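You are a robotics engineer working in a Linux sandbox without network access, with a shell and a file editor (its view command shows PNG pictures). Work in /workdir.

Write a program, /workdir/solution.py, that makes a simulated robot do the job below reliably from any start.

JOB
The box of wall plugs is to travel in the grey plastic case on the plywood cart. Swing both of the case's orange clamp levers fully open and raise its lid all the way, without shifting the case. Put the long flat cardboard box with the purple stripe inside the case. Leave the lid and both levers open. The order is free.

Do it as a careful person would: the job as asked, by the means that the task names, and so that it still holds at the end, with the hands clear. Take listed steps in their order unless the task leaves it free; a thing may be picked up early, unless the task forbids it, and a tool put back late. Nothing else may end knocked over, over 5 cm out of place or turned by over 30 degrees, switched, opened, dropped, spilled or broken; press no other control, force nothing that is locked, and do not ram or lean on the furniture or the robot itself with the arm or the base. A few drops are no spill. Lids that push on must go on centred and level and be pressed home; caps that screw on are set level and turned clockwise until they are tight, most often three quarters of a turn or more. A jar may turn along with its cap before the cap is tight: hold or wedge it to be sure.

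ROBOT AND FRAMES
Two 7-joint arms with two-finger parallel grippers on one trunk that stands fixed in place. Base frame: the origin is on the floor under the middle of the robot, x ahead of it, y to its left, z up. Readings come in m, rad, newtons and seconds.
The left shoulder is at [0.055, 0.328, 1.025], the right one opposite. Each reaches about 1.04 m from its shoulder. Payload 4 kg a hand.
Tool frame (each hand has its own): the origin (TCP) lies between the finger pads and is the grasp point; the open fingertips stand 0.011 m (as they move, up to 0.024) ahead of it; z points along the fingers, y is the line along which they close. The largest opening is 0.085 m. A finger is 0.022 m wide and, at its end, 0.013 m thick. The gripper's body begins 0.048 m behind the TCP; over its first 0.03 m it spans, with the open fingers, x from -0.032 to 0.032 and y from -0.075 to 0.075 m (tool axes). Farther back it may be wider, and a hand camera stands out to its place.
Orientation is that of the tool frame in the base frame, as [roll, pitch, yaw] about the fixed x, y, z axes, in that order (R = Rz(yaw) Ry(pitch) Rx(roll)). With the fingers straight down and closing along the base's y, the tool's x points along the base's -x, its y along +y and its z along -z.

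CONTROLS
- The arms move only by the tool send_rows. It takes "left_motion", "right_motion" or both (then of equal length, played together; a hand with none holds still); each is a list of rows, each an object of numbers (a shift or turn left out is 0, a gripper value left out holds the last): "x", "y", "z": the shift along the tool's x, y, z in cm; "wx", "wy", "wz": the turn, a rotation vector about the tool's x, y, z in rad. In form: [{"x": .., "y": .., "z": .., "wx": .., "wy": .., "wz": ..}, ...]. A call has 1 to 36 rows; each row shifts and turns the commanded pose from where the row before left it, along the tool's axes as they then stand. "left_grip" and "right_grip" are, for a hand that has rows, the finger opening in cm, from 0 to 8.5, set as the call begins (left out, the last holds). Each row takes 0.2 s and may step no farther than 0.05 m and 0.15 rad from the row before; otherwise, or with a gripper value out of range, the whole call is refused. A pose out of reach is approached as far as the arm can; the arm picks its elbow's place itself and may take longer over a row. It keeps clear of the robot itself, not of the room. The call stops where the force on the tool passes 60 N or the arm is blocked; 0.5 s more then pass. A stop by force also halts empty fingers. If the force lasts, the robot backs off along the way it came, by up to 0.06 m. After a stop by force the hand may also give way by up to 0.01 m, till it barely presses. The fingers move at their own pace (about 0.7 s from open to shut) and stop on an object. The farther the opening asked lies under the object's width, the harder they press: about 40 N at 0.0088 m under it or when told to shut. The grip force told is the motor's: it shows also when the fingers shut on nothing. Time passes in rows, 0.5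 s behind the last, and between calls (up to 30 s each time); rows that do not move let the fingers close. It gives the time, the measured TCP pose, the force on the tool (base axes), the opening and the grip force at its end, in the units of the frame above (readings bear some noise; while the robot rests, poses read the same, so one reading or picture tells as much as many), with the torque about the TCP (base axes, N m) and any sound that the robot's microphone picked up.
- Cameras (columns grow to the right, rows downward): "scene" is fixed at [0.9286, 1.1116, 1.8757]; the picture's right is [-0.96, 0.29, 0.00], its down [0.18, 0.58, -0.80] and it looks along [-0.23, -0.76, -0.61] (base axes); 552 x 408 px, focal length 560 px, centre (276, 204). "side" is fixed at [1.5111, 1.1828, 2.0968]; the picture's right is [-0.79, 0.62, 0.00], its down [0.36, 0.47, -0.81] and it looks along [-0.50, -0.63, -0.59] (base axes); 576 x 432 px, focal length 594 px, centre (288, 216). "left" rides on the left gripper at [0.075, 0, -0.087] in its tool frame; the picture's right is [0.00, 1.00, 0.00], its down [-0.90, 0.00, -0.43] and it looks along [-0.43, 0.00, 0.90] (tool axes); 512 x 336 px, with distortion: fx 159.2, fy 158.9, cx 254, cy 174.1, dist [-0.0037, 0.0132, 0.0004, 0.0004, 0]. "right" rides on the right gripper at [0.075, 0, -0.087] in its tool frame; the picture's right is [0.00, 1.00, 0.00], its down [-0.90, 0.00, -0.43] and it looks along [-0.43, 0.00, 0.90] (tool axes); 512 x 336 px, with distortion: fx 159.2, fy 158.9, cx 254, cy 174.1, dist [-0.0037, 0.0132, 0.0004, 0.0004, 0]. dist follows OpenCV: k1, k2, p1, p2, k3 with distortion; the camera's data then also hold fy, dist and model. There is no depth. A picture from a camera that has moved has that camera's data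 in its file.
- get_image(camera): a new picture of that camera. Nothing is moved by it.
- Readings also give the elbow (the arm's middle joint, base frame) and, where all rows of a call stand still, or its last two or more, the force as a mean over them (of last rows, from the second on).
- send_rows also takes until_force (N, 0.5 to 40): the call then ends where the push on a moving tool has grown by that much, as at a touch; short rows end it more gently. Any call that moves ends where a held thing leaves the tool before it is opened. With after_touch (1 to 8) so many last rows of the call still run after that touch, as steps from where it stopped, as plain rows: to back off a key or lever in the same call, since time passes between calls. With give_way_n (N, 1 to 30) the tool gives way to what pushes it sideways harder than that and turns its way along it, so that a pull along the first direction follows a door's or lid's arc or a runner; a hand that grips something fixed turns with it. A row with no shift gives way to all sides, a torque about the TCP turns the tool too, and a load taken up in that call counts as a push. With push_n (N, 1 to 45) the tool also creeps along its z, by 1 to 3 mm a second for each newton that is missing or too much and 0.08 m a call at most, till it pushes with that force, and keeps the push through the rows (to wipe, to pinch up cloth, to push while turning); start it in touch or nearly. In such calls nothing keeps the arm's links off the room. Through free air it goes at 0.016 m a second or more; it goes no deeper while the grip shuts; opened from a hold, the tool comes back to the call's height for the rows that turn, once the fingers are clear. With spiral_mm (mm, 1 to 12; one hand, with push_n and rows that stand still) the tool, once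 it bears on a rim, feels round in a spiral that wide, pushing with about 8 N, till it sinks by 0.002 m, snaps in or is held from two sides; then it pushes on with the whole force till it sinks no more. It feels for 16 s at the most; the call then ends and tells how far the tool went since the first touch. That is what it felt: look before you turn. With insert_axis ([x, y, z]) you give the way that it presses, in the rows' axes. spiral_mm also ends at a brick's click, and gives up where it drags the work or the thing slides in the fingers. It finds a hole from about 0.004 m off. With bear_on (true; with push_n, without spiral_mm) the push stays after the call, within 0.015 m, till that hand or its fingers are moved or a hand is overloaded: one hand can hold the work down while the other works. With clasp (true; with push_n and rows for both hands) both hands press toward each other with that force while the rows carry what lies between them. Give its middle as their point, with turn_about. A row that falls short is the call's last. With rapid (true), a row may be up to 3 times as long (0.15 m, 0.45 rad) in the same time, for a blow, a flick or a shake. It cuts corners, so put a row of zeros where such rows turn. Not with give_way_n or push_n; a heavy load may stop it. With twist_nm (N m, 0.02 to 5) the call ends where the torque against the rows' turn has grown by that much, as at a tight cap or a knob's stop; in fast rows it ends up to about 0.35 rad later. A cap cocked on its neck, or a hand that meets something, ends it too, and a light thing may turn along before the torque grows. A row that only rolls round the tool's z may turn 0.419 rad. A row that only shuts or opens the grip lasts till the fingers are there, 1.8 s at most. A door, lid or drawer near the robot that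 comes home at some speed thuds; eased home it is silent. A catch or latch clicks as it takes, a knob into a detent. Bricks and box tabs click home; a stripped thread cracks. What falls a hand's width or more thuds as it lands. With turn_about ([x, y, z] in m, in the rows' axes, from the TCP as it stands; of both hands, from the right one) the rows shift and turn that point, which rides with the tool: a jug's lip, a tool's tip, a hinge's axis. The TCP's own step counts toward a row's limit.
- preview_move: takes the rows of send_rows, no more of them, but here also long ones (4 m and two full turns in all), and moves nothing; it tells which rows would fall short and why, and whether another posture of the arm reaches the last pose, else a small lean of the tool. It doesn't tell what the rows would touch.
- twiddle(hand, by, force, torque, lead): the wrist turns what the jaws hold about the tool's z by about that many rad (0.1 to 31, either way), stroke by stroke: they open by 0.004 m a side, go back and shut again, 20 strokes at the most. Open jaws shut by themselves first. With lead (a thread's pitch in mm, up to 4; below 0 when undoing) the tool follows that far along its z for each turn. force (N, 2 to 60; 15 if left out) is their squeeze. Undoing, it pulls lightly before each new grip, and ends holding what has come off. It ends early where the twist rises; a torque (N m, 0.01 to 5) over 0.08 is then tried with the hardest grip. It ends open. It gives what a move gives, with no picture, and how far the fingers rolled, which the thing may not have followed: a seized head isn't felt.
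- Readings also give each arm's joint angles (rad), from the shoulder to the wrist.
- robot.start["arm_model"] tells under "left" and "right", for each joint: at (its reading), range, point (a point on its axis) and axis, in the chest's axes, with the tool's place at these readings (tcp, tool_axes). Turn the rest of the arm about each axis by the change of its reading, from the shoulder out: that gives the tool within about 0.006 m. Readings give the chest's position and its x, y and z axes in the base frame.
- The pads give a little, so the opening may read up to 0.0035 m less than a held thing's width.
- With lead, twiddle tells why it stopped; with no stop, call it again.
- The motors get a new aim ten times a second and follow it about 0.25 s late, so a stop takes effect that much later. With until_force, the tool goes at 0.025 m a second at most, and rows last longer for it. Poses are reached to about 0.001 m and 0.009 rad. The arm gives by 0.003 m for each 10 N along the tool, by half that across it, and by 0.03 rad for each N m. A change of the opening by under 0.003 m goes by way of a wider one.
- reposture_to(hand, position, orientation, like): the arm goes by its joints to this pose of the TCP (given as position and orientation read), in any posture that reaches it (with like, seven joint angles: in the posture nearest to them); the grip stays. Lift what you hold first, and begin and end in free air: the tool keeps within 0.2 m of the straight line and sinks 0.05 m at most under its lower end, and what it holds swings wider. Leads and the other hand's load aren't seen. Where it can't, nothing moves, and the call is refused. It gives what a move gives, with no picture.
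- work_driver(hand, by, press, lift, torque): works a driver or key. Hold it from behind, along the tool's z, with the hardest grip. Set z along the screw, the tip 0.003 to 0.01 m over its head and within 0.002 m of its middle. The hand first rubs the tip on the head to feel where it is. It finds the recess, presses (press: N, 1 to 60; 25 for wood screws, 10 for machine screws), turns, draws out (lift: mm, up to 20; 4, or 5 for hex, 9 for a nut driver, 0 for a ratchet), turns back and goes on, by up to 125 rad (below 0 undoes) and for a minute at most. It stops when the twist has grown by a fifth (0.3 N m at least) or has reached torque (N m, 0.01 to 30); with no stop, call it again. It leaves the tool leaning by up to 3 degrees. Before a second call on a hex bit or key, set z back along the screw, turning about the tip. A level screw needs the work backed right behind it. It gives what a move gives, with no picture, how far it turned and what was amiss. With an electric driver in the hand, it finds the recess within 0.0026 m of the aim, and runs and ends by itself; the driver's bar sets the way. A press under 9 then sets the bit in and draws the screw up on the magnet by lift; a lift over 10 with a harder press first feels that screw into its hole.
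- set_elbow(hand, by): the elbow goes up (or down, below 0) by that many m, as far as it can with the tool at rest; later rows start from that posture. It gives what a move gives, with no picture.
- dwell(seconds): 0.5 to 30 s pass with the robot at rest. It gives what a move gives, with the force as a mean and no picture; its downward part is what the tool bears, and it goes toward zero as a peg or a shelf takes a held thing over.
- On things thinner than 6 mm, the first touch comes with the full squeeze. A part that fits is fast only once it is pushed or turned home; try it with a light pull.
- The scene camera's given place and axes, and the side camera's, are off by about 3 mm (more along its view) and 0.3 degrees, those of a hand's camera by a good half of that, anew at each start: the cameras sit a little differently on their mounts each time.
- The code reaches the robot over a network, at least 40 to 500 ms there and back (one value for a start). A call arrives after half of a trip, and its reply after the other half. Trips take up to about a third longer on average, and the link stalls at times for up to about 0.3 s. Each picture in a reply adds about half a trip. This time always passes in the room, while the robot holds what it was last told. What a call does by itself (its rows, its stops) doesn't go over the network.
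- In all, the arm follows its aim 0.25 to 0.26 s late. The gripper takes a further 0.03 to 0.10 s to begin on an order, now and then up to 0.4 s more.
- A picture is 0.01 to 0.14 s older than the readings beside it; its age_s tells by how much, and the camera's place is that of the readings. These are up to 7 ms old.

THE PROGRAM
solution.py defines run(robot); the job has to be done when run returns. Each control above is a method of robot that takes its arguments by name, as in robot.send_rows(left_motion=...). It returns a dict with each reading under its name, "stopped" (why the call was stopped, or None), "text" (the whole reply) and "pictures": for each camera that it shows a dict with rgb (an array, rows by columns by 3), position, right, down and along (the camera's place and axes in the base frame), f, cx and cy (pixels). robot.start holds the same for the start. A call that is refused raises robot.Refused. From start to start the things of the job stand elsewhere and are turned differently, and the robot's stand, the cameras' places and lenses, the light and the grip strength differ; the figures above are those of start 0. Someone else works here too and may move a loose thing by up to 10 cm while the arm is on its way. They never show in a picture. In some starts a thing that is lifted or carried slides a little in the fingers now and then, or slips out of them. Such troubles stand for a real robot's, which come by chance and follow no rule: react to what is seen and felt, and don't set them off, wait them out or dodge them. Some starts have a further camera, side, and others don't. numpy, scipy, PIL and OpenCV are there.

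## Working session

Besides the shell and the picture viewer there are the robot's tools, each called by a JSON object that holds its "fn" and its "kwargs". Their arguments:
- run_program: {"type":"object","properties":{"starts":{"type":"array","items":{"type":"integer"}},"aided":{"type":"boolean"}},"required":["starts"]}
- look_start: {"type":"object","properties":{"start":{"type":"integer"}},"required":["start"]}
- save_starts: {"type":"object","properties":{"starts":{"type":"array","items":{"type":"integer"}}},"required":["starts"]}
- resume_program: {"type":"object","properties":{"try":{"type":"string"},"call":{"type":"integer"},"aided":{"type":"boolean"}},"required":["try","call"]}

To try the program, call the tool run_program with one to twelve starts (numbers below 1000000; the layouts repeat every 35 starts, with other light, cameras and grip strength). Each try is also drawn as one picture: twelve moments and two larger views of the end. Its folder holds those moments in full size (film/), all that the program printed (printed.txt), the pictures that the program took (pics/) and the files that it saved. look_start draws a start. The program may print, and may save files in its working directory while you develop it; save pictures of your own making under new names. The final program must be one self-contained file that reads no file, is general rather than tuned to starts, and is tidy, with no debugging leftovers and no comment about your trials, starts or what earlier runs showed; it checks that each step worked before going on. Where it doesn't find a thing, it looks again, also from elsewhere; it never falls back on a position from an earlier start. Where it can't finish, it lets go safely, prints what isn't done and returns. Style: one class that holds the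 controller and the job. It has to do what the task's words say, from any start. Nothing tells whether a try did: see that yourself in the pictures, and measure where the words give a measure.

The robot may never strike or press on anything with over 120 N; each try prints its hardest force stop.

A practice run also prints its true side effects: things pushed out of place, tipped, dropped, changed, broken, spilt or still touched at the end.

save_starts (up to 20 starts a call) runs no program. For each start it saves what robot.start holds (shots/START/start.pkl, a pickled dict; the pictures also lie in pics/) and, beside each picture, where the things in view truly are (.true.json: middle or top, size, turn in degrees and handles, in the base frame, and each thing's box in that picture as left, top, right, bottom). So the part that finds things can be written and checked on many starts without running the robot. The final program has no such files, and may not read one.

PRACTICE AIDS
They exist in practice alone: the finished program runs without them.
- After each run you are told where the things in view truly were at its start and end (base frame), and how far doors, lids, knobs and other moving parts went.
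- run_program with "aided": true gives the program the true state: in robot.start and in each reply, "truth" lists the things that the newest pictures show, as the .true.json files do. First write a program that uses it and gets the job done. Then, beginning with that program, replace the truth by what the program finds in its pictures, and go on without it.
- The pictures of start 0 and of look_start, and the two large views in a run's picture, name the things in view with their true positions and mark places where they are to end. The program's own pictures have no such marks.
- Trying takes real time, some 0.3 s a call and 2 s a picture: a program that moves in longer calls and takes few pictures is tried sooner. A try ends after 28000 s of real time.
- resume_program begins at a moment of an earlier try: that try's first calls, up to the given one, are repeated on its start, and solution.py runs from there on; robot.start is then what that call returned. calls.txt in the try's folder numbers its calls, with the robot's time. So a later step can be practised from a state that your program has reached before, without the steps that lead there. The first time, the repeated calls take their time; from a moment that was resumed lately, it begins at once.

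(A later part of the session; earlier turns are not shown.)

```bash
cd /workdir && ls src dev && wc -l src/* && cat src/10_geometry.py
```

```text
dev:
aid.py
base.py
common.py
contents.npy
e1.py
e2.py
e3.py
e4.py
e5.py
e6.py
e7.py
e8.py
fake.py
kin.py
mk.sh
mont.py
ov.py
plan1.py
plan2.py
plan3.py
plan4.py
pm.py
r1.py
r2.py
summ.py
t1.py
t2.py
t3.py
t4.py
t5.py
truth.py
v1.py
v2.py
v3.py
v4.py
v5.py
v6.py
v7.py

src:
10_geometry.py
20_plans.py
25_boxplans.py
30_vision.py
35_boxvision.py
40_job.py
  259 src/10_geometry.py
  147 src/20_plans.py
   87 src/25_boxplans.py
  116 src/30_vision.py
  120 src/35_boxvision.py
  157 src/40_job.py
  886 total
"""Swing the case's two levers open, raise its lid and put the box of wall plugs inside.

Poses are 4x4 matrices. A block (a cuboid) is the 4x4 matrix that maps the cube [-1, 1]^3 onto it.
The case's frame lies on the bench under the case's middle: x to its front, y along its hinge, z up.
"""
import itertools

import cv2
import numpy as np
from scipy import ndimage
from scipy.spatial.transform import Rotation

X, Y, Z = np.eye(3)
CUBE = np.array(list(itertools.product((-1.0, 1.0), repeat=3)))


# ---------------------------------------------------------------- poses and blocks

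def unit(v):
    return v / np.maximum(np.linalg.norm(v, axis=-1, keepdims=True), 1e-12)


def pose(position=(0, 0, 0), axes=np.eye(3)):
    position = np.asarray(position, float)
    out = np.zeros(np.broadcast_shapes(position.shape[:-1], axes.shape[:-2]) + (4, 4))
    out[..., :3, :3], out[..., :3, 3], out[..., 3, 3] = axes, position, 1
    return out


def spin(vector):
    """Rotation matrices of rotation vectors."""
    vector = np.asarray(vector, float)
    return Rotation.from_rotvec(vector.reshape(-1, 3)).as_matrix().reshape(vector.shape + (3,))


def swing(pivot, axis, degrees):
    """The motion that turns about an axis through a pivot."""
    return pose(pivot, spin(np.radians(degrees)[..., None] * axis)) @ pose(-pivot)


def place(frame, points):
    return points @ frame[..., :3, :3].swapaxes(-1, -2) + frame[..., None, :3, 3]


def block(x, y, z):
    low, high = np.array([x, y, z], float).T
    return pose((low + high) / 2, np.diag(np.abs(high - low) / 2))


def grown(blocks, margin):
    out = np.array(blocks)
    out[..., :3, :3] *= 1 + margin / np.linalg.norm(out[..., :3, :3], axis=-2, keepdims=True)
    return out


def blend(start, end, shares):
    """Poses on the straight way between two poses; the shares of the way become the last index."""
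    turn = end[..., :3, :3] @ start[..., :3, :3].swapaxes(-1, -2)
    turn = Rotation.from_matrix(turn.reshape(-1, 3, 3)).as_rotvec().reshape(turn.shape[:-2] + (1, 3))
    shares = np.asarray(shares)[:, None]
    position = start[..., None, :3, 3] * (1 - shares) + end[..., None, :3, 3] * shares
    return pose(position, spin(turn * shares) @ start[..., None, :3, :3])


def apart(a, b):
    """Distance and angle between two poses."""
    cosine = (np.sum(a[..., :3, :3] * b[..., :3, :3], axis=(-1, -2)) - 1) / 2
    return np.linalg.norm(a[..., :3, 3] - b[..., :3, 3], axis=-1), np.arccos(np.clip(cosine, -1, 1))


def subdivide(start, goals, step, angle):
    """The way from a pose through the goals, in steps no longer than given."""
    out = []
    for goal in goals:
        distance, turn = apart(start, goal)
        count = max(1, int(np.ceil(max(distance / step, turn / angle))))
        out.extend(blend(start, goal, np.arange(1, count + 1) / count))
        start = goal
    return np.array(out)


def shadows(a, b):
    """The axes that may part two blocks, with the blocks' offset and joint half width along each."""
    a, b = np.broadcast_arrays(a.astype(np.float32), b.astype(np.float32))
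    edges = np.concatenate([a[..., :3, :3], b[..., :3, :3]], -1)
    ways = unit(edges.swapaxes(-1, -2))
    across = np.cross(ways[..., :3, None, :], ways[..., None, 3:, :]).reshape(ways.shape[:-2] + (9, 3))
    across = np.where(np.abs(across).sum(-1, keepdims=True) < 1e-3, ways[..., :1, :], across)
    axes = np.concatenate([ways, unit(across)], -2)
    return axes, (axes @ (b - a)[..., :3, 3:])[..., 0], np.abs(axes @ edges).sum(-1)


def clearance(moving, fixed, far=0.08):
    """The least gap, up to far, between two sets of blocks (last index); below 0 where they overlap."""
    a, b = np.broadcast_arrays(moving[..., :, None, :, :], fixed[..., None, :, :, :])
    half = np.linalg.norm(fixed[..., :3, :3], axis=-2)
    middle = (moving[..., :, None, None, :3, 3] - fixed[..., None, :, None, :3, 3]) @ (
        fixed[..., :3, :3] / half[..., None, :])[..., None, :, :, :]
    radius = np.linalg.norm(moving[..., :3, :3], axis=(-1, -2))[..., None]
    near = np.linalg.norm(np.maximum(np.abs(middle[..., 0, :]) - half[..., None, :, :], 0), axis=-1) - radius < far
    gaps = np.full(near.shape, far)
    _, offset, width = shadows(a[near], b[near])
    gaps[near] = np.minimum((np.abs(offset) - width).max(-1), far)
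    return gaps.min((-1, -2))


def travel(moving, fixed, way):
    """How far a set of blocks goes along a way till it meets another (inf: never), and the contact's normal."""
    axes, offset, width = shadows(moving[..., :, None, :, :], fixed[..., None, :, :, :])
    rate = (axes * np.asarray(way)[..., None, None, None, :]).sum(-1)
    rate = np.where(np.abs(rate) < 1e-6, 1e-6, rate)
    enter, leave = offset / rate - width / np.abs(rate), offset / rate + width / np.abs(rate)
    normal = np.take_along_axis(axes, enter.argmax(-1)[..., None, None], -2)[..., 0, :]
    first = np.where(enter.max(-1) <= leave.min(-1), enter.max(-1), np.inf)
    first, normal = first.reshape(first.shape[:-2] + (-1,)), normal.reshape(first.shape[:-2] + (-1, 3))
    return first.min(-1), np.take_along_axis(normal, first.argmin(-1)[..., None, None], -2)[..., 0, :]


def search(score, bounds, tries=600, rounds=12):
    """The best parameters within bounds and their score: the best of random samples, bred on."""
    random = np.random.default_rng(0)
    low, high = np.array(bounds, float).T
    samples = random.uniform(low, high, (tries, len(low)))
    values = np.concatenate([score(part) for part in np.array_split(samples, 1 + tries // 200)])
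    for count in np.geomspace(32, 8, rounds).astype(int):
        kept = np.argsort(-values)[:count]
        samples, values = samples[kept], values[kept]
        parent, a, b = samples[random.integers(count, size=(3, 64))]
        step = (a - b) * random.uniform(0, 0.8, (64, 1)) + random.normal(size=a.shape) * (high - low) * count / 1200
        fresh = np.clip(parent + step, low, high)
        samples, values = np.vstack([samples, fresh]), np.concatenate([values, score(fresh)])
    return samples[values.argmax()], values.max()


def merit(margin, enough):
    """Score of a margin: 0 with enough, -1 with none, and falling fast below that."""
    lack = np.clip(1 - margin / enough, 0, 30)
    return -np.where(lack < 1, lack ** 2, 25 * lack - 24)


# ---------------------------------------------------------------- the things of the job

BENCH_HEIGHT = 0.88

BODY = block((-0.13, 0.13), (-0.18, 0.18), (0, 0.085))
FLOOR = 0.005
BOTTOM = block((-0.13, 0.13), (-0.18, 0.18), (-0.1, FLOOR))
WALLS = np.array([block((s * 0.125, s * 0.13), (-0.18, 0.18), (0, 0.085)) for s in (-1, 1)]
                 + [block((-0.13, 0.13), (s * 0.175, s * 0.18), (0, 0.085)) for s in (-1, 1)])
LID_TOP, LID_FRONT = 0.11, 0.13
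LID = block((-0.13, 0.13), (-0.18, 0.18), (0.085, LID_TOP))
TAB = block((0.13, 0.144), (-0.05, 0.05), (0.097, 0.105))
HINGE = np.array([-0.134, 0, 0.097])
LID_OPEN = 105.0
LEVER_LENGTH = 0.0525
LEVER = block((-0.005, 0.005), (-0.018, 0.018), (-0.003, LEVER_LENGTH))     # about its pivot
PIVOTS = np.array([[0.137, -0.108, 0.055], [0.137, 0.108, 0.055]])
LEVER_OPEN = 80.0

# Other things may stand anywhere round the case and its open levers, up to this height.
CLUTTER = (-0.5, 0.21)
SURROUNDINGS = np.array([block((0.19, 2), (-2, 2), CLUTTER), block((-2, -0.16), (-2, 2), CLUTTER),
                         block((-2, 2), (0.21, 2), CLUTTER), block((-2, 2), (-2, -0.21), CLUTTER)])

PLUG_BOX = block((-0.0875, 0.0875), (-0.025, 0.025), (-0.021, 0.021))
ON_ITS_SIDE = block((-0.0875, 0.0875), (-0.021, 0.021), (-0.025, 0.025))


def lid_frame(degrees):
    return swing(HINGE, -Y, np.asarray(degrees, float))


def lever_frame(index, degrees):
    return pose(PIVOTS[index], spin(np.radians(degrees)[..., None] * Y))


def case_blocks(lid, levers):
    """The case with its lid and levers at these angles: lid, tab, levers, walls and floor."""
    lid = lid_frame(lid)[..., None, :, :] @ np.array([LID, TAB])
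    rest = np.array([lever_frame(index, angle) @ LEVER for index, angle in enumerate(levers)] + [*WALLS, BOTTOM])
    return np.concatenate([lid, np.broadcast_to(rest, lid.shape[:-3] + rest.shape)], -3)


# ---------------------------------------------------------------- the robot

HANDS = ('left', 'right')
OTHER = dict(zip(HANDS, HANDS[::-1]))
SHOULDERS = {'left': np.array([0.06, 0.335, 1.025]), 'right': np.array([0.06, -0.335, 1.025])}
JOINT_SIGNS = {'left': np.ones(7), 'right': np.array([-1, 1, -1, 1, -1, 1, -1])}
FULL_OPENING, HOOK_OPENING = 0.085, 0.075
GRIP_DEPTH, RELEASE = 0.011, 0.016      # of the TCP under the box's top; how much wider the fingers open to let go
CAMERA = pose((0.075, 0, -0.087), unit(np.array([[0, 1, 0], [-0.9, 0, -0.43], [-0.43, 0, 0.9]])).T)
UPPER_ARM, FOREARM, HAND_LENGTH = 0.4208, 0.3143, 0.3095
AT_REST = np.array([0, -0.18, 0, 1.41, 0, 1.1, 0])      # joint angles with the hand drawn back and high
FINGERS = 4                 # the first blocks of the hand are the two pads and their backs


def fingertip(opening):
    """How far the fingertips stand ahead of the TCP."""
    return np.sqrt(0.0575 ** 2 - (opening / 2 - 0.0055) ** 2) - 0.0343


def hand_blocks(opening):
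    """The hand in the tool frame: pads, finger backs, knuckles, links, palm, body, plug, cameras and wrist."""
    half, tip = opening / 2, fingertip(opening)
    knuckle = -0.033 + 2.4 * (tip - fingertip(FULL_OPENING))
    slant = np.arcsin((half - 0.0055) / 0.0575)
    finger = [block((-0.011, 0.011), (half, half + 0.0075), (tip - 0.0375, tip)),
              block((-0.009, 0.009), (half + 0.0075, half + 0.0135), (tip - 0.045, tip - 0.005)),
              block((-0.007, 0.007), (half + 0.012, half + 0.036), (-0.07, knuckle)),
              pose([0, 0.0127, -0.079], spin(-slant * X)) @ block((-0.0195, 0.0195), (-0.006, 0.006), (0, 0.064))]
    fingers = [pose(axes=np.diag([side, side, 1])) @ part for part in finger for side in (-1, 1)]
    return np.array(fingers + [block((-0.02, 0.02), (-0.03, 0.03), (-0.07, -0.05)),
                               block((-0.032, 0.032), (-0.04, 0.04), (-0.145, -0.062)),
                               block((-0.054, -0.03), (-0.022, 0.022), (-0.125, -0.083)),
                               block((0.03, 0.1), (-0.02, 0.02), (-0.13, -0.083)),
                               block((0.03, 0.09), (-0.047, 0.047), (-0.2, -0.145)),
                               block((-0.038, 0.038), (-0.038, 0.038), (-0.31, -0.145))])


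def aimed(shoulder, target, angles):
    """Tool axes: from pointing at the target with the camera on top, dipped, veered and rolled by three angles."""
    ahead = unit((target - shoulder) * [1, 1, 0])
    level = np.stack([np.broadcast_to(Z, ahead.shape), np.cross(ahead, Z), ahead], -1)
    dip, veer, roll = np.moveaxis(np.radians(angles), -1, 0)[..., None]
    return level @ spin(-dip * Y + veer * X) @ spin(roll * Z)


def arm_shape(shoulder, tools):
    """With the elbow up, at these tool poses: the reach to spare (m), the arm's two links and its joint angles."""
    wrist = tools[..., :3, 3] - HAND_LENGTH * tools[..., :3, 2]
    span = np.linalg.norm(wrist - shoulder, axis=-1, keepdims=True)
    along = (wrist - shoulder) / span
    side = unit(np.cross(along, Z))
    foot = np.clip((span ** 2 + UPPER_ARM ** 2 - FOREARM ** 2) / (2 * span), 0, UPPER_ARM)
    elbow = shoulder + along * foot + np.cross(side, along) * np.sqrt(UPPER_ARM ** 2 - foot ** 2)
    links, leans = [], []
    for a, b, length in ((shoulder, elbow, UPPER_ARM), (elbow, wrist, FOREARM)):
        way = unit(b - a)
        axes = np.stack([np.cross(side, way), side, way], -1)
        links.append(pose((a + b) / 2, axes * [0.045, 0.055, length / 2 + 0.03]))
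        leans.append(np.arctan2(axes[..., 2, 0], way[..., 2]))
    hand = axes.swapaxes(-1, -2) @ tools[..., :3, :3]
    joints = np.stack([-np.arctan2(along[..., 1], along[..., 0]), leans[0], 0 * leans[0], leans[1] - leans[0],
                       np.arctan2(-hand[..., 1, 2], -hand[..., 0, 2]), np.arccos(np.clip(hand[..., 2, 2], -1, 1)),
                       np.arctan2(-hand[..., 2, 1], hand[..., 2, 0])], -1)
    rolls = np.abs(np.unwrap(joints[..., [4, 6]], axis=-2)).max(-1)
    spare = np.minimum.reduce([UPPER_ARM + FOREARM - 0.004 - span[..., 0], span[..., 0] - 0.27,
                               0.2 * (1.98 - joints[..., 5]), 0.1 * (2.85 - rolls)])
    return spare, np.stack(links, -3), joints


def arm_pose(shoulder, joints):
    """The tool poses at these joint angles, with the elbow up."""
    q = np.moveaxis(joints, -1, 0)[..., None]
    upper = spin(-q[0] * Z) @ spin(q[1] * Y)
    fore = upper @ spin(q[3] * Y)
    axes = fore @ spin((q[4] + np.pi) * Z) @ spin(-q[5] * Y) @ spin(q[6] * Z)
    return pose(shoulder + UPPER_ARM * upper[..., 2] + FOREARM * fore[..., 2] + HAND_LENGTH * axes[..., 2], axes)
```

```bash
cd /workdir && cat src/20_plans.py src/25_boxplans.py
```

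```text
# ---------------------------------------------------------------- plans, all in the case's frame

def leading(blocks, way, softness):
    """The foremost spot of a set of blocks along a way, as a mean of its corners, and how far they reach."""
    corners = place(blocks, CUBE).reshape(blocks.shape[:-3] + (-1, 3))
    reach = corners @ way
    weight = np.exp((reach - reach.max(-1, keepdims=True)) / softness)[..., None]
    return (corners * weight).sum(-2) / weight.sum(-2), reach.max(-1)


def arm_merit(shoulder, path, hand, lid):
    """Score of tool poses for reach, for the arm's room beside the lid and for keeping over the things round about."""
    spare, links, joints = arm_shape(shoulder, path)
    parts = np.concatenate([path[..., None, :, :] @ hand, links], -3)
    beside = clearance(links, (lid_frame(lid) @ LID)[..., None, :, :], 0.05)
    near = clearance(parts[..., 2:-3, :, :], SURROUNDINGS, 0.0)
    far = clearance(parts[..., [-3, -1], None, :, :], SURROUNDINGS, 0.03).min(-2) - 0.03
    return (merit(spare.min(-1), 0.04) + merit(beside.min(-1), 0.05) + 10 * near.min(-1)
            + far @ [20, 50] - 0.05 * (joints[..., [4, 6]] ** 2).sum(-1).max(-1))


def plan_lever(shoulder, index, levers, lid):
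    """The shut fingers drag the lever's top out by friction, then get behind it and push it down.

    Gives the score and the tool poses of the drag (none where the lever stands out already) and of the push.
    """
    hand = hand_blocks(0)
    drag = np.linspace(min(levers[index], 39), 40, 5)
    push = np.r_[np.linspace(np.clip(levers[index] - 8, 32, 60), 72, 5), 76, 80, 84]
    others = np.delete(case_blocks(lid, levers), 2 + index, 0)

    def lay_out(choice):
        axes = aimed(shoulder, PIVOTS[index], choice[:, :3])
        tips = pose(axes=axes)[:, None] @ hand[:FINGERS]
        sideways = choice[:, 3:] * Y
        lowest, depth = leading(tips, -Z, 0.0015)
        top = lever_frame(index, drag) @ pose(LEVER_LENGTH * Z)
        first = (top[0, :3, 3] + sideways - lowest) * [1, 1, 0] + (top[0, 2, 3] + depth[:, None]) * Z
        free, _ = travel(pose(first + 0.05 * X)[:, None] @ tips, (pose(0.002 * X) @ LID)[None], -X)
        first[:, 0] += np.maximum(0.05 - free, 0)
        held = place(top, np.clip(first + lowest - top[0, :3, 3], -0.005, 0.005) * X).swapaxes(0, 1)
        dragged = first[:, None] + held - held[:, :1] + 0.02 * Z
        fall, normal = travel(pose(dragged)[:, :, None] @ tips[:, None], (lever_frame(index, drag) @ LEVER)[:, None], -Z)
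        dragged -= np.minimum(fall, 0.05)[..., None] * Z
        pushed, square = [], []
        for frame in lever_frame(index, push):
            way = frame[:3, 0]
            spot, _ = leading(tips, unit(way - 0.6 * frame[:3, 2]), 0.0015)
            behind = place(frame, np.array([[-0.025, 0, LEVER_LENGTH - 0.0065]])) + sideways - spot
            gap, face = travel(pose(behind)[:, None] @ tips, (frame @ LEVER)[None], way)
            pushed.append(behind + np.minimum(gap, 0.05)[:, None] * way)
            square.append(np.abs(face @ way))
        return (pose(dragged, axes[:, None]), pose(np.stack(pushed, 1), axes[:, None]),
                merit(np.abs(normal[:, 0, 2]) - 0.9, 0.1) + merit(np.min(square[:6], 0) - 0.7, 0.3))

    def score(choice):
        dragged, pushed, contact = lay_out(choice)
        path = np.concatenate([dragged[:, ::4], pushed[:, [0, 2, 5]]], 1)
        parts = path[:, :, None] @ hand
        own = (lever_frame(index, np.r_[drag[::4], push[[0, 2, 5]]]) @ LEVER)[:, None]
        gap = np.minimum(clearance(parts[:, :, FINGERS:], others, 0.012), clearance(parts[:, :, FINGERS:], own, 0.012))
        return (contact + merit(gap.min(1) + 0.002, 0.012) + arm_merit(shoulder, path[:, [0, 1, 4]], hand, lid)
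                + merit(clearance(parts[:, 2:, :FINGERS], others, 0.006).min(1), 0.006))

    choice, value = search(score, [(25, 88), (-50, 50), (-110, 110), (-0.006, 0.006)], 400)
    dragged, pushed, _ = lay_out(choice[None])
    return value, dragged[0] if levers[index] < 32 else dragged[0, :0], pushed[0]


def hook_entry(tool, angle):
    """From under the tab of the lid at this angle, the pose a little lower and clear of the tab."""
    return pose(lid_frame(angle)[:3, :3] @ [0.02, 0, -0.006]) @ tool


def plan_hook(shoulder, start):
    """One finger of the open hand goes under the lid's tab and follows its arc from the start angle to the stop.

    Gives the score and the tool poses along the arc.
    """
    hand = hand_blocks(HOOK_OPENING)

    def lay_out(choice, angles):
        lids = lid_frame(angles)
        risen = np.sin(np.radians(np.minimum(angles, 90)))[:, None]
        axes = aimed(shoulder, (lids @ TAB)[:, :3, 3], choice[:, None, :3] + risen * choice[:, None, 3:6])
        lower = (aimed(shoulder, TAB[:3, 3], choice[:, :3])[:, 2, 1] < 0).astype(int)
        axes = lids[:, :3, :3].swapaxes(-1, -2) @ axes
        finger = pose(axes=axes)[:, :, None] @ hand[np.stack([lower, lower + 2], 1)][:, None]
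        spot, reach = leading(finger, -X, 0.004)
        below = np.stack([LID_FRONT + 0.0035 + reach, choice[:, 6:] - spot[..., 1], 0.03 - spot[..., 2]], -1)
        rise, face = travel(pose(below)[:, :, None] @ finger, TAB[None], Z)
        _, outer = travel(pose(below + 0.005 * X)[:, :, None] @ finger, TAB[None], Z)
        square = np.minimum(np.abs(face[..., 2]), np.abs(outer[..., 2])).min(1)
        return lids @ pose(below + np.minimum(rise, 0.1)[..., None] * Z, axes), merit(square - 0.55, 0.4)

    def score(choice):
        angles = start + (LID_OPEN - start) * np.array([0, 0.14, 0.33, 0.57, 0.8, 1])
        path, contact = lay_out(choice, angles)
        parts, case = path[:, :, None] @ hand, case_blocks(angles, [LEVER_OPEN] * 2)
        gap = clearance(parts[:, :, FINGERS:], case, 0.01).min(1)
        tips = clearance(parts[:, :, :FINGERS], np.delete(case, 1, 1), 0.003).min(1)
        path[:, 0] = hook_entry(path[:, 0], start)
        return 2 * contact + merit(gap + 0.001, 0.01) + merit(tips, 0.003) + arm_merit(shoulder, path, hand, angles)

    bounds = [(10, 50), (-70, 70), (-130, 130), (-50, 10), (-40, 40), (-40, 40), (-0.043, 0.043)]
    choice, value = search(score, bounds, 800, 20)
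    angles = np.r_[np.linspace(start, 98, 29), 100, 101.5, 102.5, LID_OPEN + 2.5]
    return value, lay_out(choice[None], angles)[0][0]


def plan_way(shoulder, case, start, goal, hand, fixed):
    """A way between two tool poses: up and back from each, and between these by the joints, drawn in as needed.

    Gives the least gap to the fixed blocks away from the ends, and the tool poses.
    """
    shoulder = place(np.linalg.inv(case), shoulder[None])[0]
    rest = AT_REST + np.arctan2(case[1, 0], case[0, 0]) * np.eye(7)[0]

    def lay_out(choice, shares):
        ends = [pose(end[:3, 3] + up[:, None] * Z - back[:, None] * end[:3, 2], end[:3, :3])
                for end, up, back in ((start, *choice.T[:2]), (goal, *choice.T[2:4]))]
        first, last = (arm_shape(shoulder, end[:, None])[2] for end in ends)
        for joints in (first, last):
            joints[..., 0] -= 2 * np.pi * np.round((joints[..., 0] - rest[0]) / (2 * np.pi))
        joints = first + (last - first) * shares[:, None]
        drawn_in = (rest - joints) * [1, 1, 1, 1, 0, 0.5, 0] * choice[:, None, 4:]
        middle = arm_pose(shoulder, joints + drawn_in * np.sin(np.pi * shares)[:, None])
        legs = np.array([0.15, 0.5, 1])
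        return np.concatenate([blend(start, ends[0], legs), middle, blend(goal, ends[1], legs[::-1])], 1)

    def gaps(path):
        spare, links, _ = arm_shape(shoulder, path)
        parts = np.concatenate([path[..., None, :, :] @ hand, links], -3)
        return spare, clearance(parts, fixed, 0.04), clearance(np.delete(parts, -2, -3), SURROUNDINGS, 0.05)

    def score(choice):
        path = lay_out(choice, np.arange(1, 10) / 10)
        spare, gap, over = gaps(path)
        distance, turn = apart(path[:, 1:], path[:, :-1])
        length = np.maximum(distance, 0.2 * turn).sum(1)
        return (merit(spare, 0.02) + merit(gap, 0.04) + 20 * (over - 0.05)).sum(1) - 4 * length

    choice, _ = search(score, [(0, 0.25), (0, 0.2), (0, 0.25), (0, 0.2), (0, 1)], 60, 4)
    path = lay_out(choice[None], np.arange(1, 16) / 16)[0]
    return gaps(path[1:-1])[1].min(), np.concatenate([path, [goal]])


def plan_look(shoulder, points, hand, case, lid):
    """A tool pose from which the hand's camera sees the points over the fingers, steeply and from near by."""
    middle = points.mean(0)

    def lay_out(choice):
        axes = aimed(shoulder, middle, choice[:, :3])
        return pose(middle, axes) @ pose(choice[:, 3:4] * X - choice[:, 4:] * Z - CAMERA[:3, 3])

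    def score(choice):
        tools = lay_out(choice)
        eyes = tools @ CAMERA
        seen = place(np.linalg.inv(eyes), points)
        across, down = np.moveaxis(seen[..., :2] / np.maximum(seen[..., 2:], 0.01), -1, 0)
        framed = np.minimum.reduce([1.5 - np.abs(across), 1.0 + down, 0.15 - down]).min(-1)
        rays = points - eyes[:, None, :3, 3]
        free, _ = travel(grown(eyes @ pose(axes=0.001 * np.eye(3)), 0.01)[:, None, None], case[:1], rays)
        parts = tools[:, None] @ hand
        room = clearance(parts, np.concatenate([case, SURROUNDINGS]), 0.05)
        return (merit(framed, 0.1) + merit(room, 0.05) - 3 * ((free > 0) & (free < 0.9)).mean(-1) - 5 * choice[:, 4]
                - 2 * unit(rays)[..., 2].mean(-1) + arm_merit(shoulder, tools[:, None], hand, lid))

    choice, value = search(score, [(15, 100), (-70, 70), (-60, 60), (-0.08, 0.08), (0.18, 0.5)], 300, 8)
    return value, lay_out(choice[None])[0]


def grasp_on(shape, shift, pitch):
    """Tool poses in a box's frame: shifted along its top, pitched down from its x, and closing across it."""
    axes = spin(np.radians(pitch)[..., None] * Y) @ np.array([Z, -Y, X])
    return pose(shift[..., None] * X + (shape[2, 2] - GRIP_DEPTH) * Z, axes)


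def rise_from(tools, height, back):
    """Tool poses on the way up from the given ones, drawn back a little against the fingers' heading."""
    step = height * Z - back[..., None] * unit(tools[..., :3, 2] * [1, 1, 0])
    return pose(step[..., None, :] * np.array([[0], [0.5], [1]])) @ tools[..., None, :, :]


def pick_merit(shoulder, box, shape, grasps, case):
    """Score of grasps on a box where it lies, and the ways up from them."""
    hand = hand_blocks(FULL_OPENING)
    path = rise_from(box @ grasps, 0.09, np.full(len(grasps), 0.035))
    closed = clearance((grasps[:, None] @ hand_blocks(2 * shape[1, 1]))[:, 8:], shape[None], 0.01)
    room = clearance(path[:, :, None] @ hand, case, 0.015).min(1)
    return (merit(closed, 0.01) + merit(room, 0.015) - (grasps[:, 0, 3] / 0.07) ** 2
            + arm_merit(shoulder, path[:, ::2], hand, LID_OPEN)), path


def place_merit(shoulder, shape, grasps, choice, case, contents):
    """Score of places on the case's floor for the box in these grasps, and the ways up from them."""
    hand = hand_blocks(2 * shape[1, 1] + RELEASE)
    ahead = np.degrees(np.arctan2(-shoulder[1], -shoulder[0]))
    box = pose(choice[:, :1] * X + choice[:, 1:2] * Y + (FLOOR + shape[2, 2]) * Z,
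               spin(np.radians(ahead + choice[:, 2:3]) * Z))
    path = rise_from(box @ grasps, 0.11, choice[:, 3])
    boxes = path @ (np.linalg.inv(grasps) @ shape)[:, None]
    parts = path[:, :, None] @ hand
    room = np.minimum(clearance(parts, case[:-1], 0.02), clearance(boxes[:, :, None], case[:-1], 0.02)).min(1)
    lowest = np.concatenate([boxes[:, :1], parts[:, 0, :FINGERS]], 1)
    return (merit(room, 0.018) + 0.5 * merit(clearance(lowest, contents, 0.012), 0.012)
            + arm_merit(shoulder, path[:, ::2], hand, LID_OPEN)), path


PLACES = [(-0.1, 0.1), (-0.15, 0.15), (-100, 100), (0, 0.06)]


def plan_place(shoulder, shape, grasp, case, contents):
    """The score of the best place for a box that is held in this grasp, and the way up from it."""
    turned = grasp if grasp[0, 2] > 0 else pose(axes=spin(np.pi * Z)) @ grasp

    def lay_out(choice):
        return place_merit(shoulder, shape, np.tile(turned, (len(choice), 1, 1)), choice, case, contents)

    choice, value = search(lambda choice: lay_out(choice)[0], PLACES, 1000, 16)
    return value, lay_out(choice[None])[1][0]


def plan_carry(shoulder, box, shape, case, contents):
    """The score and the grasp with which one hand best picks the box up and puts it into the case."""
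    def score(choice):
        grasps = grasp_on(shape, *choice.T[:2])
        return (pick_merit(shoulder, box, shape, grasps, case)[0]
                + place_merit(shoulder, shape, grasps, choice[:, 2:], case, contents)[0])

    choice, value = search(score, [(-0.05, 0.05), (35, 90)] + PLACES, 1500, 24)
    return value, grasp_on(shape, *choice[:2])
```

```bash
cd /workdir && cat src/30_vision.py src/35_boxvision.py
```

```text
# ---------------------------------------------------------------- seeing

def view_of(picture, frame, hiding):
    """A picture with its camera's pose in a frame, and the blocks that may hide things from it."""
    axes = np.array([picture['right'], picture['down'], picture['along']]).T
    shades = np.log(np.asarray(picture['rgb'], np.float32) + 12)
    return dict(picture, eye=np.linalg.inv(frame) @ pose(picture['position'], axes), shades=shades, hiding=hiding)


def project(view, points):
    """The columns and rows at which points appear, and whether they lie within the picture."""
    offsets = (points - view['eye'][:3, 3]).reshape(-1, 3)
    x, y, depth = (view['eye'][:3, :3].T @ offsets.T).reshape((3,) + points.shape[:-1]).astype(np.float32)
    x, y = x / np.maximum(depth, 1e-3), y / np.maximum(depth, 1e-3)
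    k1, k2, p1, p2, k3 = np.float32(view.get('dist', np.zeros(5)))
    r = np.minimum(x * x + y * y, 4)
    bulge = 1 + r * (k1 + r * (k2 + r * k3)) + 2 * p1 * y + 2 * p2 * x
    column = view['cx'] + view['f'] * (x * bulge + p2 * r)
    row = view['cy'] + view.get('fy', view['f']) * (y * bulge + p1 * r)
    rows, columns, _ = view['shades'].shape
    return np.stack([column, row], -1), (r < 4) & (column > 2) & (row > 2) & (column < columns - 3) & (row < rows - 3)


def sample(image, spots):
    maps = np.clip(spots, -1e4, 1e4).astype(np.float32).reshape(len(spots), -1, 2)
    values = cv2.remap(image, maps, None, cv2.INTER_LINEAR, borderMode=cv2.BORDER_REPLICATE)
    return values.reshape(spots.shape[:-1] + image.shape[2:])


def first_hit(eye, points, blocks):
    """At what share of the way from the eye to each point it first meets one of the blocks (inf: never)."""
    shares = np.full(points.shape[:-1], np.inf)
    for inverse in np.linalg.inv(blocks):
        start, way = place(inverse, eye[None, :3, 3])[0], (points - eye[:3, 3]) @ inverse[:3, :3].T
        way = np.where(np.abs(way) < 1e-9, 1e-9, way)
        enter, leave = (-start / way - 1 / np.abs(way)).max(-1), (-start / way + 1 / np.abs(way)).min(-1)
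        shares = np.where((enter < leave) & (enter > 0), np.minimum(enter, shares), shares)
    return shares


def in_sight(view, points, blocks=np.zeros((0, 4, 4))):
    return project(view, points)[1] & (first_hit(view['eye'], points, np.concatenate([view['hiding'], blocks])) > 1)


def grid(xs, ys, z):
    return np.stack(np.broadcast_arrays(np.asarray(xs)[:, None], np.asarray(ys), z), -1)


def outline(xs, ys, z, piece=0.04):
    """The edges of a level rectangle, cut into pieces of five points each."""
    corners = grid(xs, ys, z)[[0, 0, 1, 1, 0], [0, 1, 1, 0, 0]]
    return np.concatenate([np.linspace(a, b, 5 * int(np.ceil(np.linalg.norm(b - a) / piece)) + 2)[1:-1].reshape(-1, 5, 3)
                           for a, b in zip(corners, corners[1:])])


def contrast(view, edges, width):
    """How clearly the colour changes across pieces of edge, from 0 to 1, within so many pixels."""
    spots, _ = project(view, edges)
    across = width * unit(spots[..., -1:, :] - spots[..., :1, :])[..., ::-1] * [1, -1]
    image = cv2.GaussianBlur(view['shades'], (0, 0), 0.7 * width)
    step = np.linalg.norm((sample(image, spots + across) - sample(image, spots - across)).mean(-2), axis=-1)
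    return step / (step + 0.3)


def shifted(choice):
    """Poses from shifts along x, y, z and turns in degrees about z, y and x, as far as these are given."""
    full = np.zeros(choice.shape[:-1] + (6,))
    full[..., :choice.shape[-1]] = choice
    return pose(full[..., :3], spin(np.radians(full[..., :2:-1])))


RIBS = [(-0.1178, -0.0977), (0.0977, 0.1178)]
RIB_END, RIB_TOP = 0.1035, 0.111
LID_EDGES = np.concatenate([outline((-0.1278, 0.1278), (-0.1785, 0.1785), 0.1074)]
                           + [outline((-RIB_END, RIB_END), rib, RIB_TOP) for rib in RIBS])


def spot_case(view):
    """Searches the bench for a plain lid with two dark ribs. Gives the likeness and the pose, front or back."""
    cell = 0.0065
    points = grid(np.arange(0.25, 1.3, cell), np.arange(-0.8, 0.8, cell), LID_TOP)
    seen = in_sight(view, points).astype(np.float32)
    shades = sample(view['shades'], project(view, points)[0])
    grey = shades.mean(-1)
    grey, tint = grey - ndimage.median_filter(grey, 9), shades[..., 0] - shades[..., 2]
    layers = seen[..., None] * np.stack([seen, -grey, tint, grey ** 2 + tint ** 2], -1)
    cells, best = grid(*[np.arange(-33, 34) * cell] * 2, 0), (0, pose())
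    for yaw in np.radians(np.arange(0, 180, 3)):
        x, y, _ = np.moveaxis(np.abs(cells @ spin(yaw * Z)), -1, 0)
        lid = (x < 0.12) & (y < 0.17)
        ribs = (x < RIB_END) & (y > RIBS[1][0]) & (y < RIBS[1][1])
        (count, dark, tinted, power), (on_ribs, ribs_dark, _, _) = (
            np.moveaxis(cv2.filter2D(layers, -1, mask.astype(np.float32), borderType=cv2.BORDER_CONSTANT), -1, 0)
            for mask in (lid, ribs))
        count = np.maximum(count, 1)
        spread = (power - (dark ** 2 + tinted ** 2) / count + 0.001 * lid.sum()) * ribs.sum()
        likeness = (ribs_dark - dark * on_ribs / count) / np.sqrt(np.maximum(spread, 1))
        if likeness.max() > best[0]:
            best = likeness.max(), pose(points.reshape(-1, 3)[likeness.argmax()] * [1, 1, 0], spin(yaw * Z))
    return best


def fit_edges(view, edges, reach):
    """Moves edges within a reach till they lie on the picture's. Gives their mean contrast and the motion."""
    motion = pose()
    for share, width in ((1, 2.0), (0.2, 1.0)):
        moved = place(motion, edges)
        moved = moved[in_sight(view, moved).all(-1)]
        if len(moved) < 12:
            return 0, motion
        choice, value = search(lambda choice: contrast(view, place(shifted(choice)[:, None], moved), width).mean(-1),
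                               np.outer([reach, reach, 0.7 * reach, 200 * reach], [-share, share]))
        motion = shifted(choice) @ motion
    return value, motion


# What is printed on each long face of the box: mean colour, and extent in hundredths from the left and the top.
PRINT = [((218, 175, 112), 0, 100, 0, 100), ((88, 65, 95), 0, 100, 0, 25), ((160, 140, 145), 5, 54, 3, 23),
         ((125, 102, 68), 20, 80, 31, 59), ((180, 142, 102), 5, 30, 64, 80), ((185, 170, 150), 68, 96, 68, 95)]
BACKGROUND = (140, 110, 75)
TONES = np.array([[0.2, 0.2, 0.2], [0, -1.2, 1.2], [0.8, -0.8, 0]], np.float32).T      # brightness and two hues


def box_faces(view, box, shape, blur):
    """For each long face of the box in sight: its points in the box's frame, their print either way up, its weight."""
    image = np.zeros((100, 100, 3), np.float32)
    for colour, left, right, top, bottom in PRINT:
        image[left:right, top:bottom] = TONES.T @ np.log((np.array(colour) + 12) / (np.array(BACKGROUND) + 12))
    faces = []
    for roll in range(4):
        face = shape @ pose(axes=spin(roll * np.pi / 2 * X))
        points = place(face, grid(np.linspace(0.95, -0.95, 20), np.linspace(-0.89, 0.91, 11), 1.01).reshape(-1, 3))
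        seen = in_sight(view, place(box, points))
        facing = unit(view['eye'][:3, 3] - box[:3, 3]) @ unit((box @ face)[:3, 2])
        if facing > 0.25 and seen.mean() > 0.2:
            soft = ndimage.gaussian_filter(image, (blur / 0.00175, blur / 0.00046 / facing, 0), mode='constant')[2::5, 5:96:9]
            prints = np.stack([soft, soft[::-1, ::-1]]).reshape(2, -1, 3)[:, seen]
            faces.append((points[seen], prints - prints.mean(1, keepdims=True), facing * seen.mean()))
    return faces


def fit_box(view, box, shape, reach, tries=600):
    """Moves the box till its print matches the picture. Gives the likeness and the pose.

    The reach is that of shifts along the box's x, y, z and along the line of sight, and of turns about its z, y, x.
    """
    value = 0
    for share, blur in ((1, 0.004), (0.25, 0.002)):
        sight = (box[:3, 3] - view['eye'][:3, 3]) @ box[:3, :3]
        pixel = np.linalg.norm(sight) / view['f']
        image = cv2.GaussianBlur(view['shades'], (0, 0), max(blur / pixel, 0.5)) @ TONES
        faces = box_faces(view, box, shape, np.hypot(blur, 0.7 * pixel))
        if not faces:
            return 0, box
        edges = outline(shape[0, 0] * np.array([-1, 1]), shape[1, 1] * np.array([-1, 1]), shape[2, 2], 0.02)
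        edges = edges[in_sight(view, place(box, edges)).all(-1)]

        def lay_out(choice):
            return box @ pose(choice[..., 3:4] * unit(sight)) @ shifted(np.delete(choice, 3, -1))

        def likeness(choice):
            total = 0
            for points, prints, weight in faces:
                found = sample(image, project(view, place(lay_out(choice), points))[0])[:, None]
                found = found - found.mean(-2, keepdims=True)
                total += weight * (2 * (found * prints).sum((-1, -2)) / (found ** 2 + prints ** 2).sum((-1, -2))).max(-1)
            return total / sum(face[2] for face in faces)

        def score(choice):
            if share == 1 or len(edges) < 4:
                return likeness(choice)
            return likeness(choice) + 0.5 * contrast(view, place(lay_out(choice)[:, None], edges), 1.2).mean(-1)

        choice, _ = search(score, np.outer(reach, [-share, share]), tries, 16)
        value, box = likeness(choice[None])[0], lay_out(choice)
    return value, box


def spot_box(view):
    """Searches round purple patches for the box, lying flat or on its side. Gives the likeness, pose and shape."""
    level, eye = 0.13, view['eye'][:3, 3]
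    points = grid(np.arange(0.2, 1.35, 0.004), np.arange(-0.8, 0.9, 0.004), level)
    red, green, blue = np.moveaxis(sample(view['shades'], project(view, points)[0]), -1, 0)
    purple = (blue - green > 0.12) & (red - green > 0.04) & (blue - red > -0.12)
    purple[purple] = in_sight(view, points[purple])
    labels = ndimage.label(ndimage.binary_dilation(purple, iterations=3))[0] * purple
    sizes, best = np.bincount(labels.ravel())[1:], (0, pose(), PLUG_BOX)
    for label in np.argsort(-sizes)[:3]:
        if sizes[label] < 15 or best[0] > 0.75:
            break
        patch = points[labels == label + 1]
        along = np.linalg.eigh(np.cov(patch[:, :2].T))[1][:, 1]
        guess = pose(patch.mean(0), spin(np.arctan2(along[1], along[0]) * Z))
        depth = 0.12 / abs(unit(patch.mean(0) - eye)[2])
        for shape in (PLUG_BOX, ON_ITS_SIDE):
            value, box = fit_box(view, guess, shape, [0.06, 0.045, 0, depth, 14], 2000)
            value, box = fit_box(view, box, shape, [0.01, 0.005, 0, 0.25 * depth, 4], 200)
            if value > best[0] + 0.02:
                best = value, box, shape
    return best


def lever_angle(views, index, lid):
    """The angle at which a lever best covers the orange in the pictures; None if they don't show it."""
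    angles = np.arange(0, LEVER_OPEN + 1, 2)
    shared, either = np.zeros((2, len(angles)))
    for view in views:
        span = np.arange(-0.05, 0.05, 0.0015)
        points = PIVOTS[index] + 0.025 * (X + Z) + grid(span, span, 0) @ view['eye'][:3, :3].T
        spots, inside = project(view, points)
        red, green, blue = np.moveaxis(sample(view['shades'], spots), -1, 0)
        nearest = first_hit(view['eye'], points, np.concatenate([view['hiding'], [lid_frame(lid) @ LID, BODY]]))
        masks = np.array([first_hit(view['eye'], points, lever[None]) < nearest
                          for lever in lever_frame(index, angles) @ LEVER]) & inside
        orange = (red - green > 0.45) & (red - blue > 0.9) & masks.any(0)
        shared, either = shared + (masks & orange).sum((1, 2)), either + (masks | orange).sum((1, 2))
    match = shared / (either + 30)
    return angles[match.argmax()] if match.max() > 0.3 else None


def case_contents(views):
    """Blocks round the blue connectors on the case's floor."""
    cell = 0.002
    points = grid(np.arange(-0.12, 0.12, cell), np.arange(-0.17, 0.17, cell), 0.018)
    blue = np.zeros(points.shape[:2], bool)
    for view in views:
        shades, seen = sample(view['shades'], project(view, points)[0]), in_sight(view, points, WALLS)
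        if seen.any():
            tint = shades[..., 2] - shades[..., 0]
            blue |= seen & (tint > np.median(tint[seen]) + 0.3)
    labels, _ = ndimage.label(ndimage.binary_closing(blue, iterations=2))
    patches = [points[part].reshape(-1, 3)[[0, -1]].T for part in ndimage.find_objects(labels)]
    return np.array([grown(block(x, y, (-0.1, 0.1)), 0.004) for x, y, _ in patches if np.ptp(x) * np.ptp(y) > 5e-5]
                    + [block((1, 2), (1, 2), (1, 2))])
```

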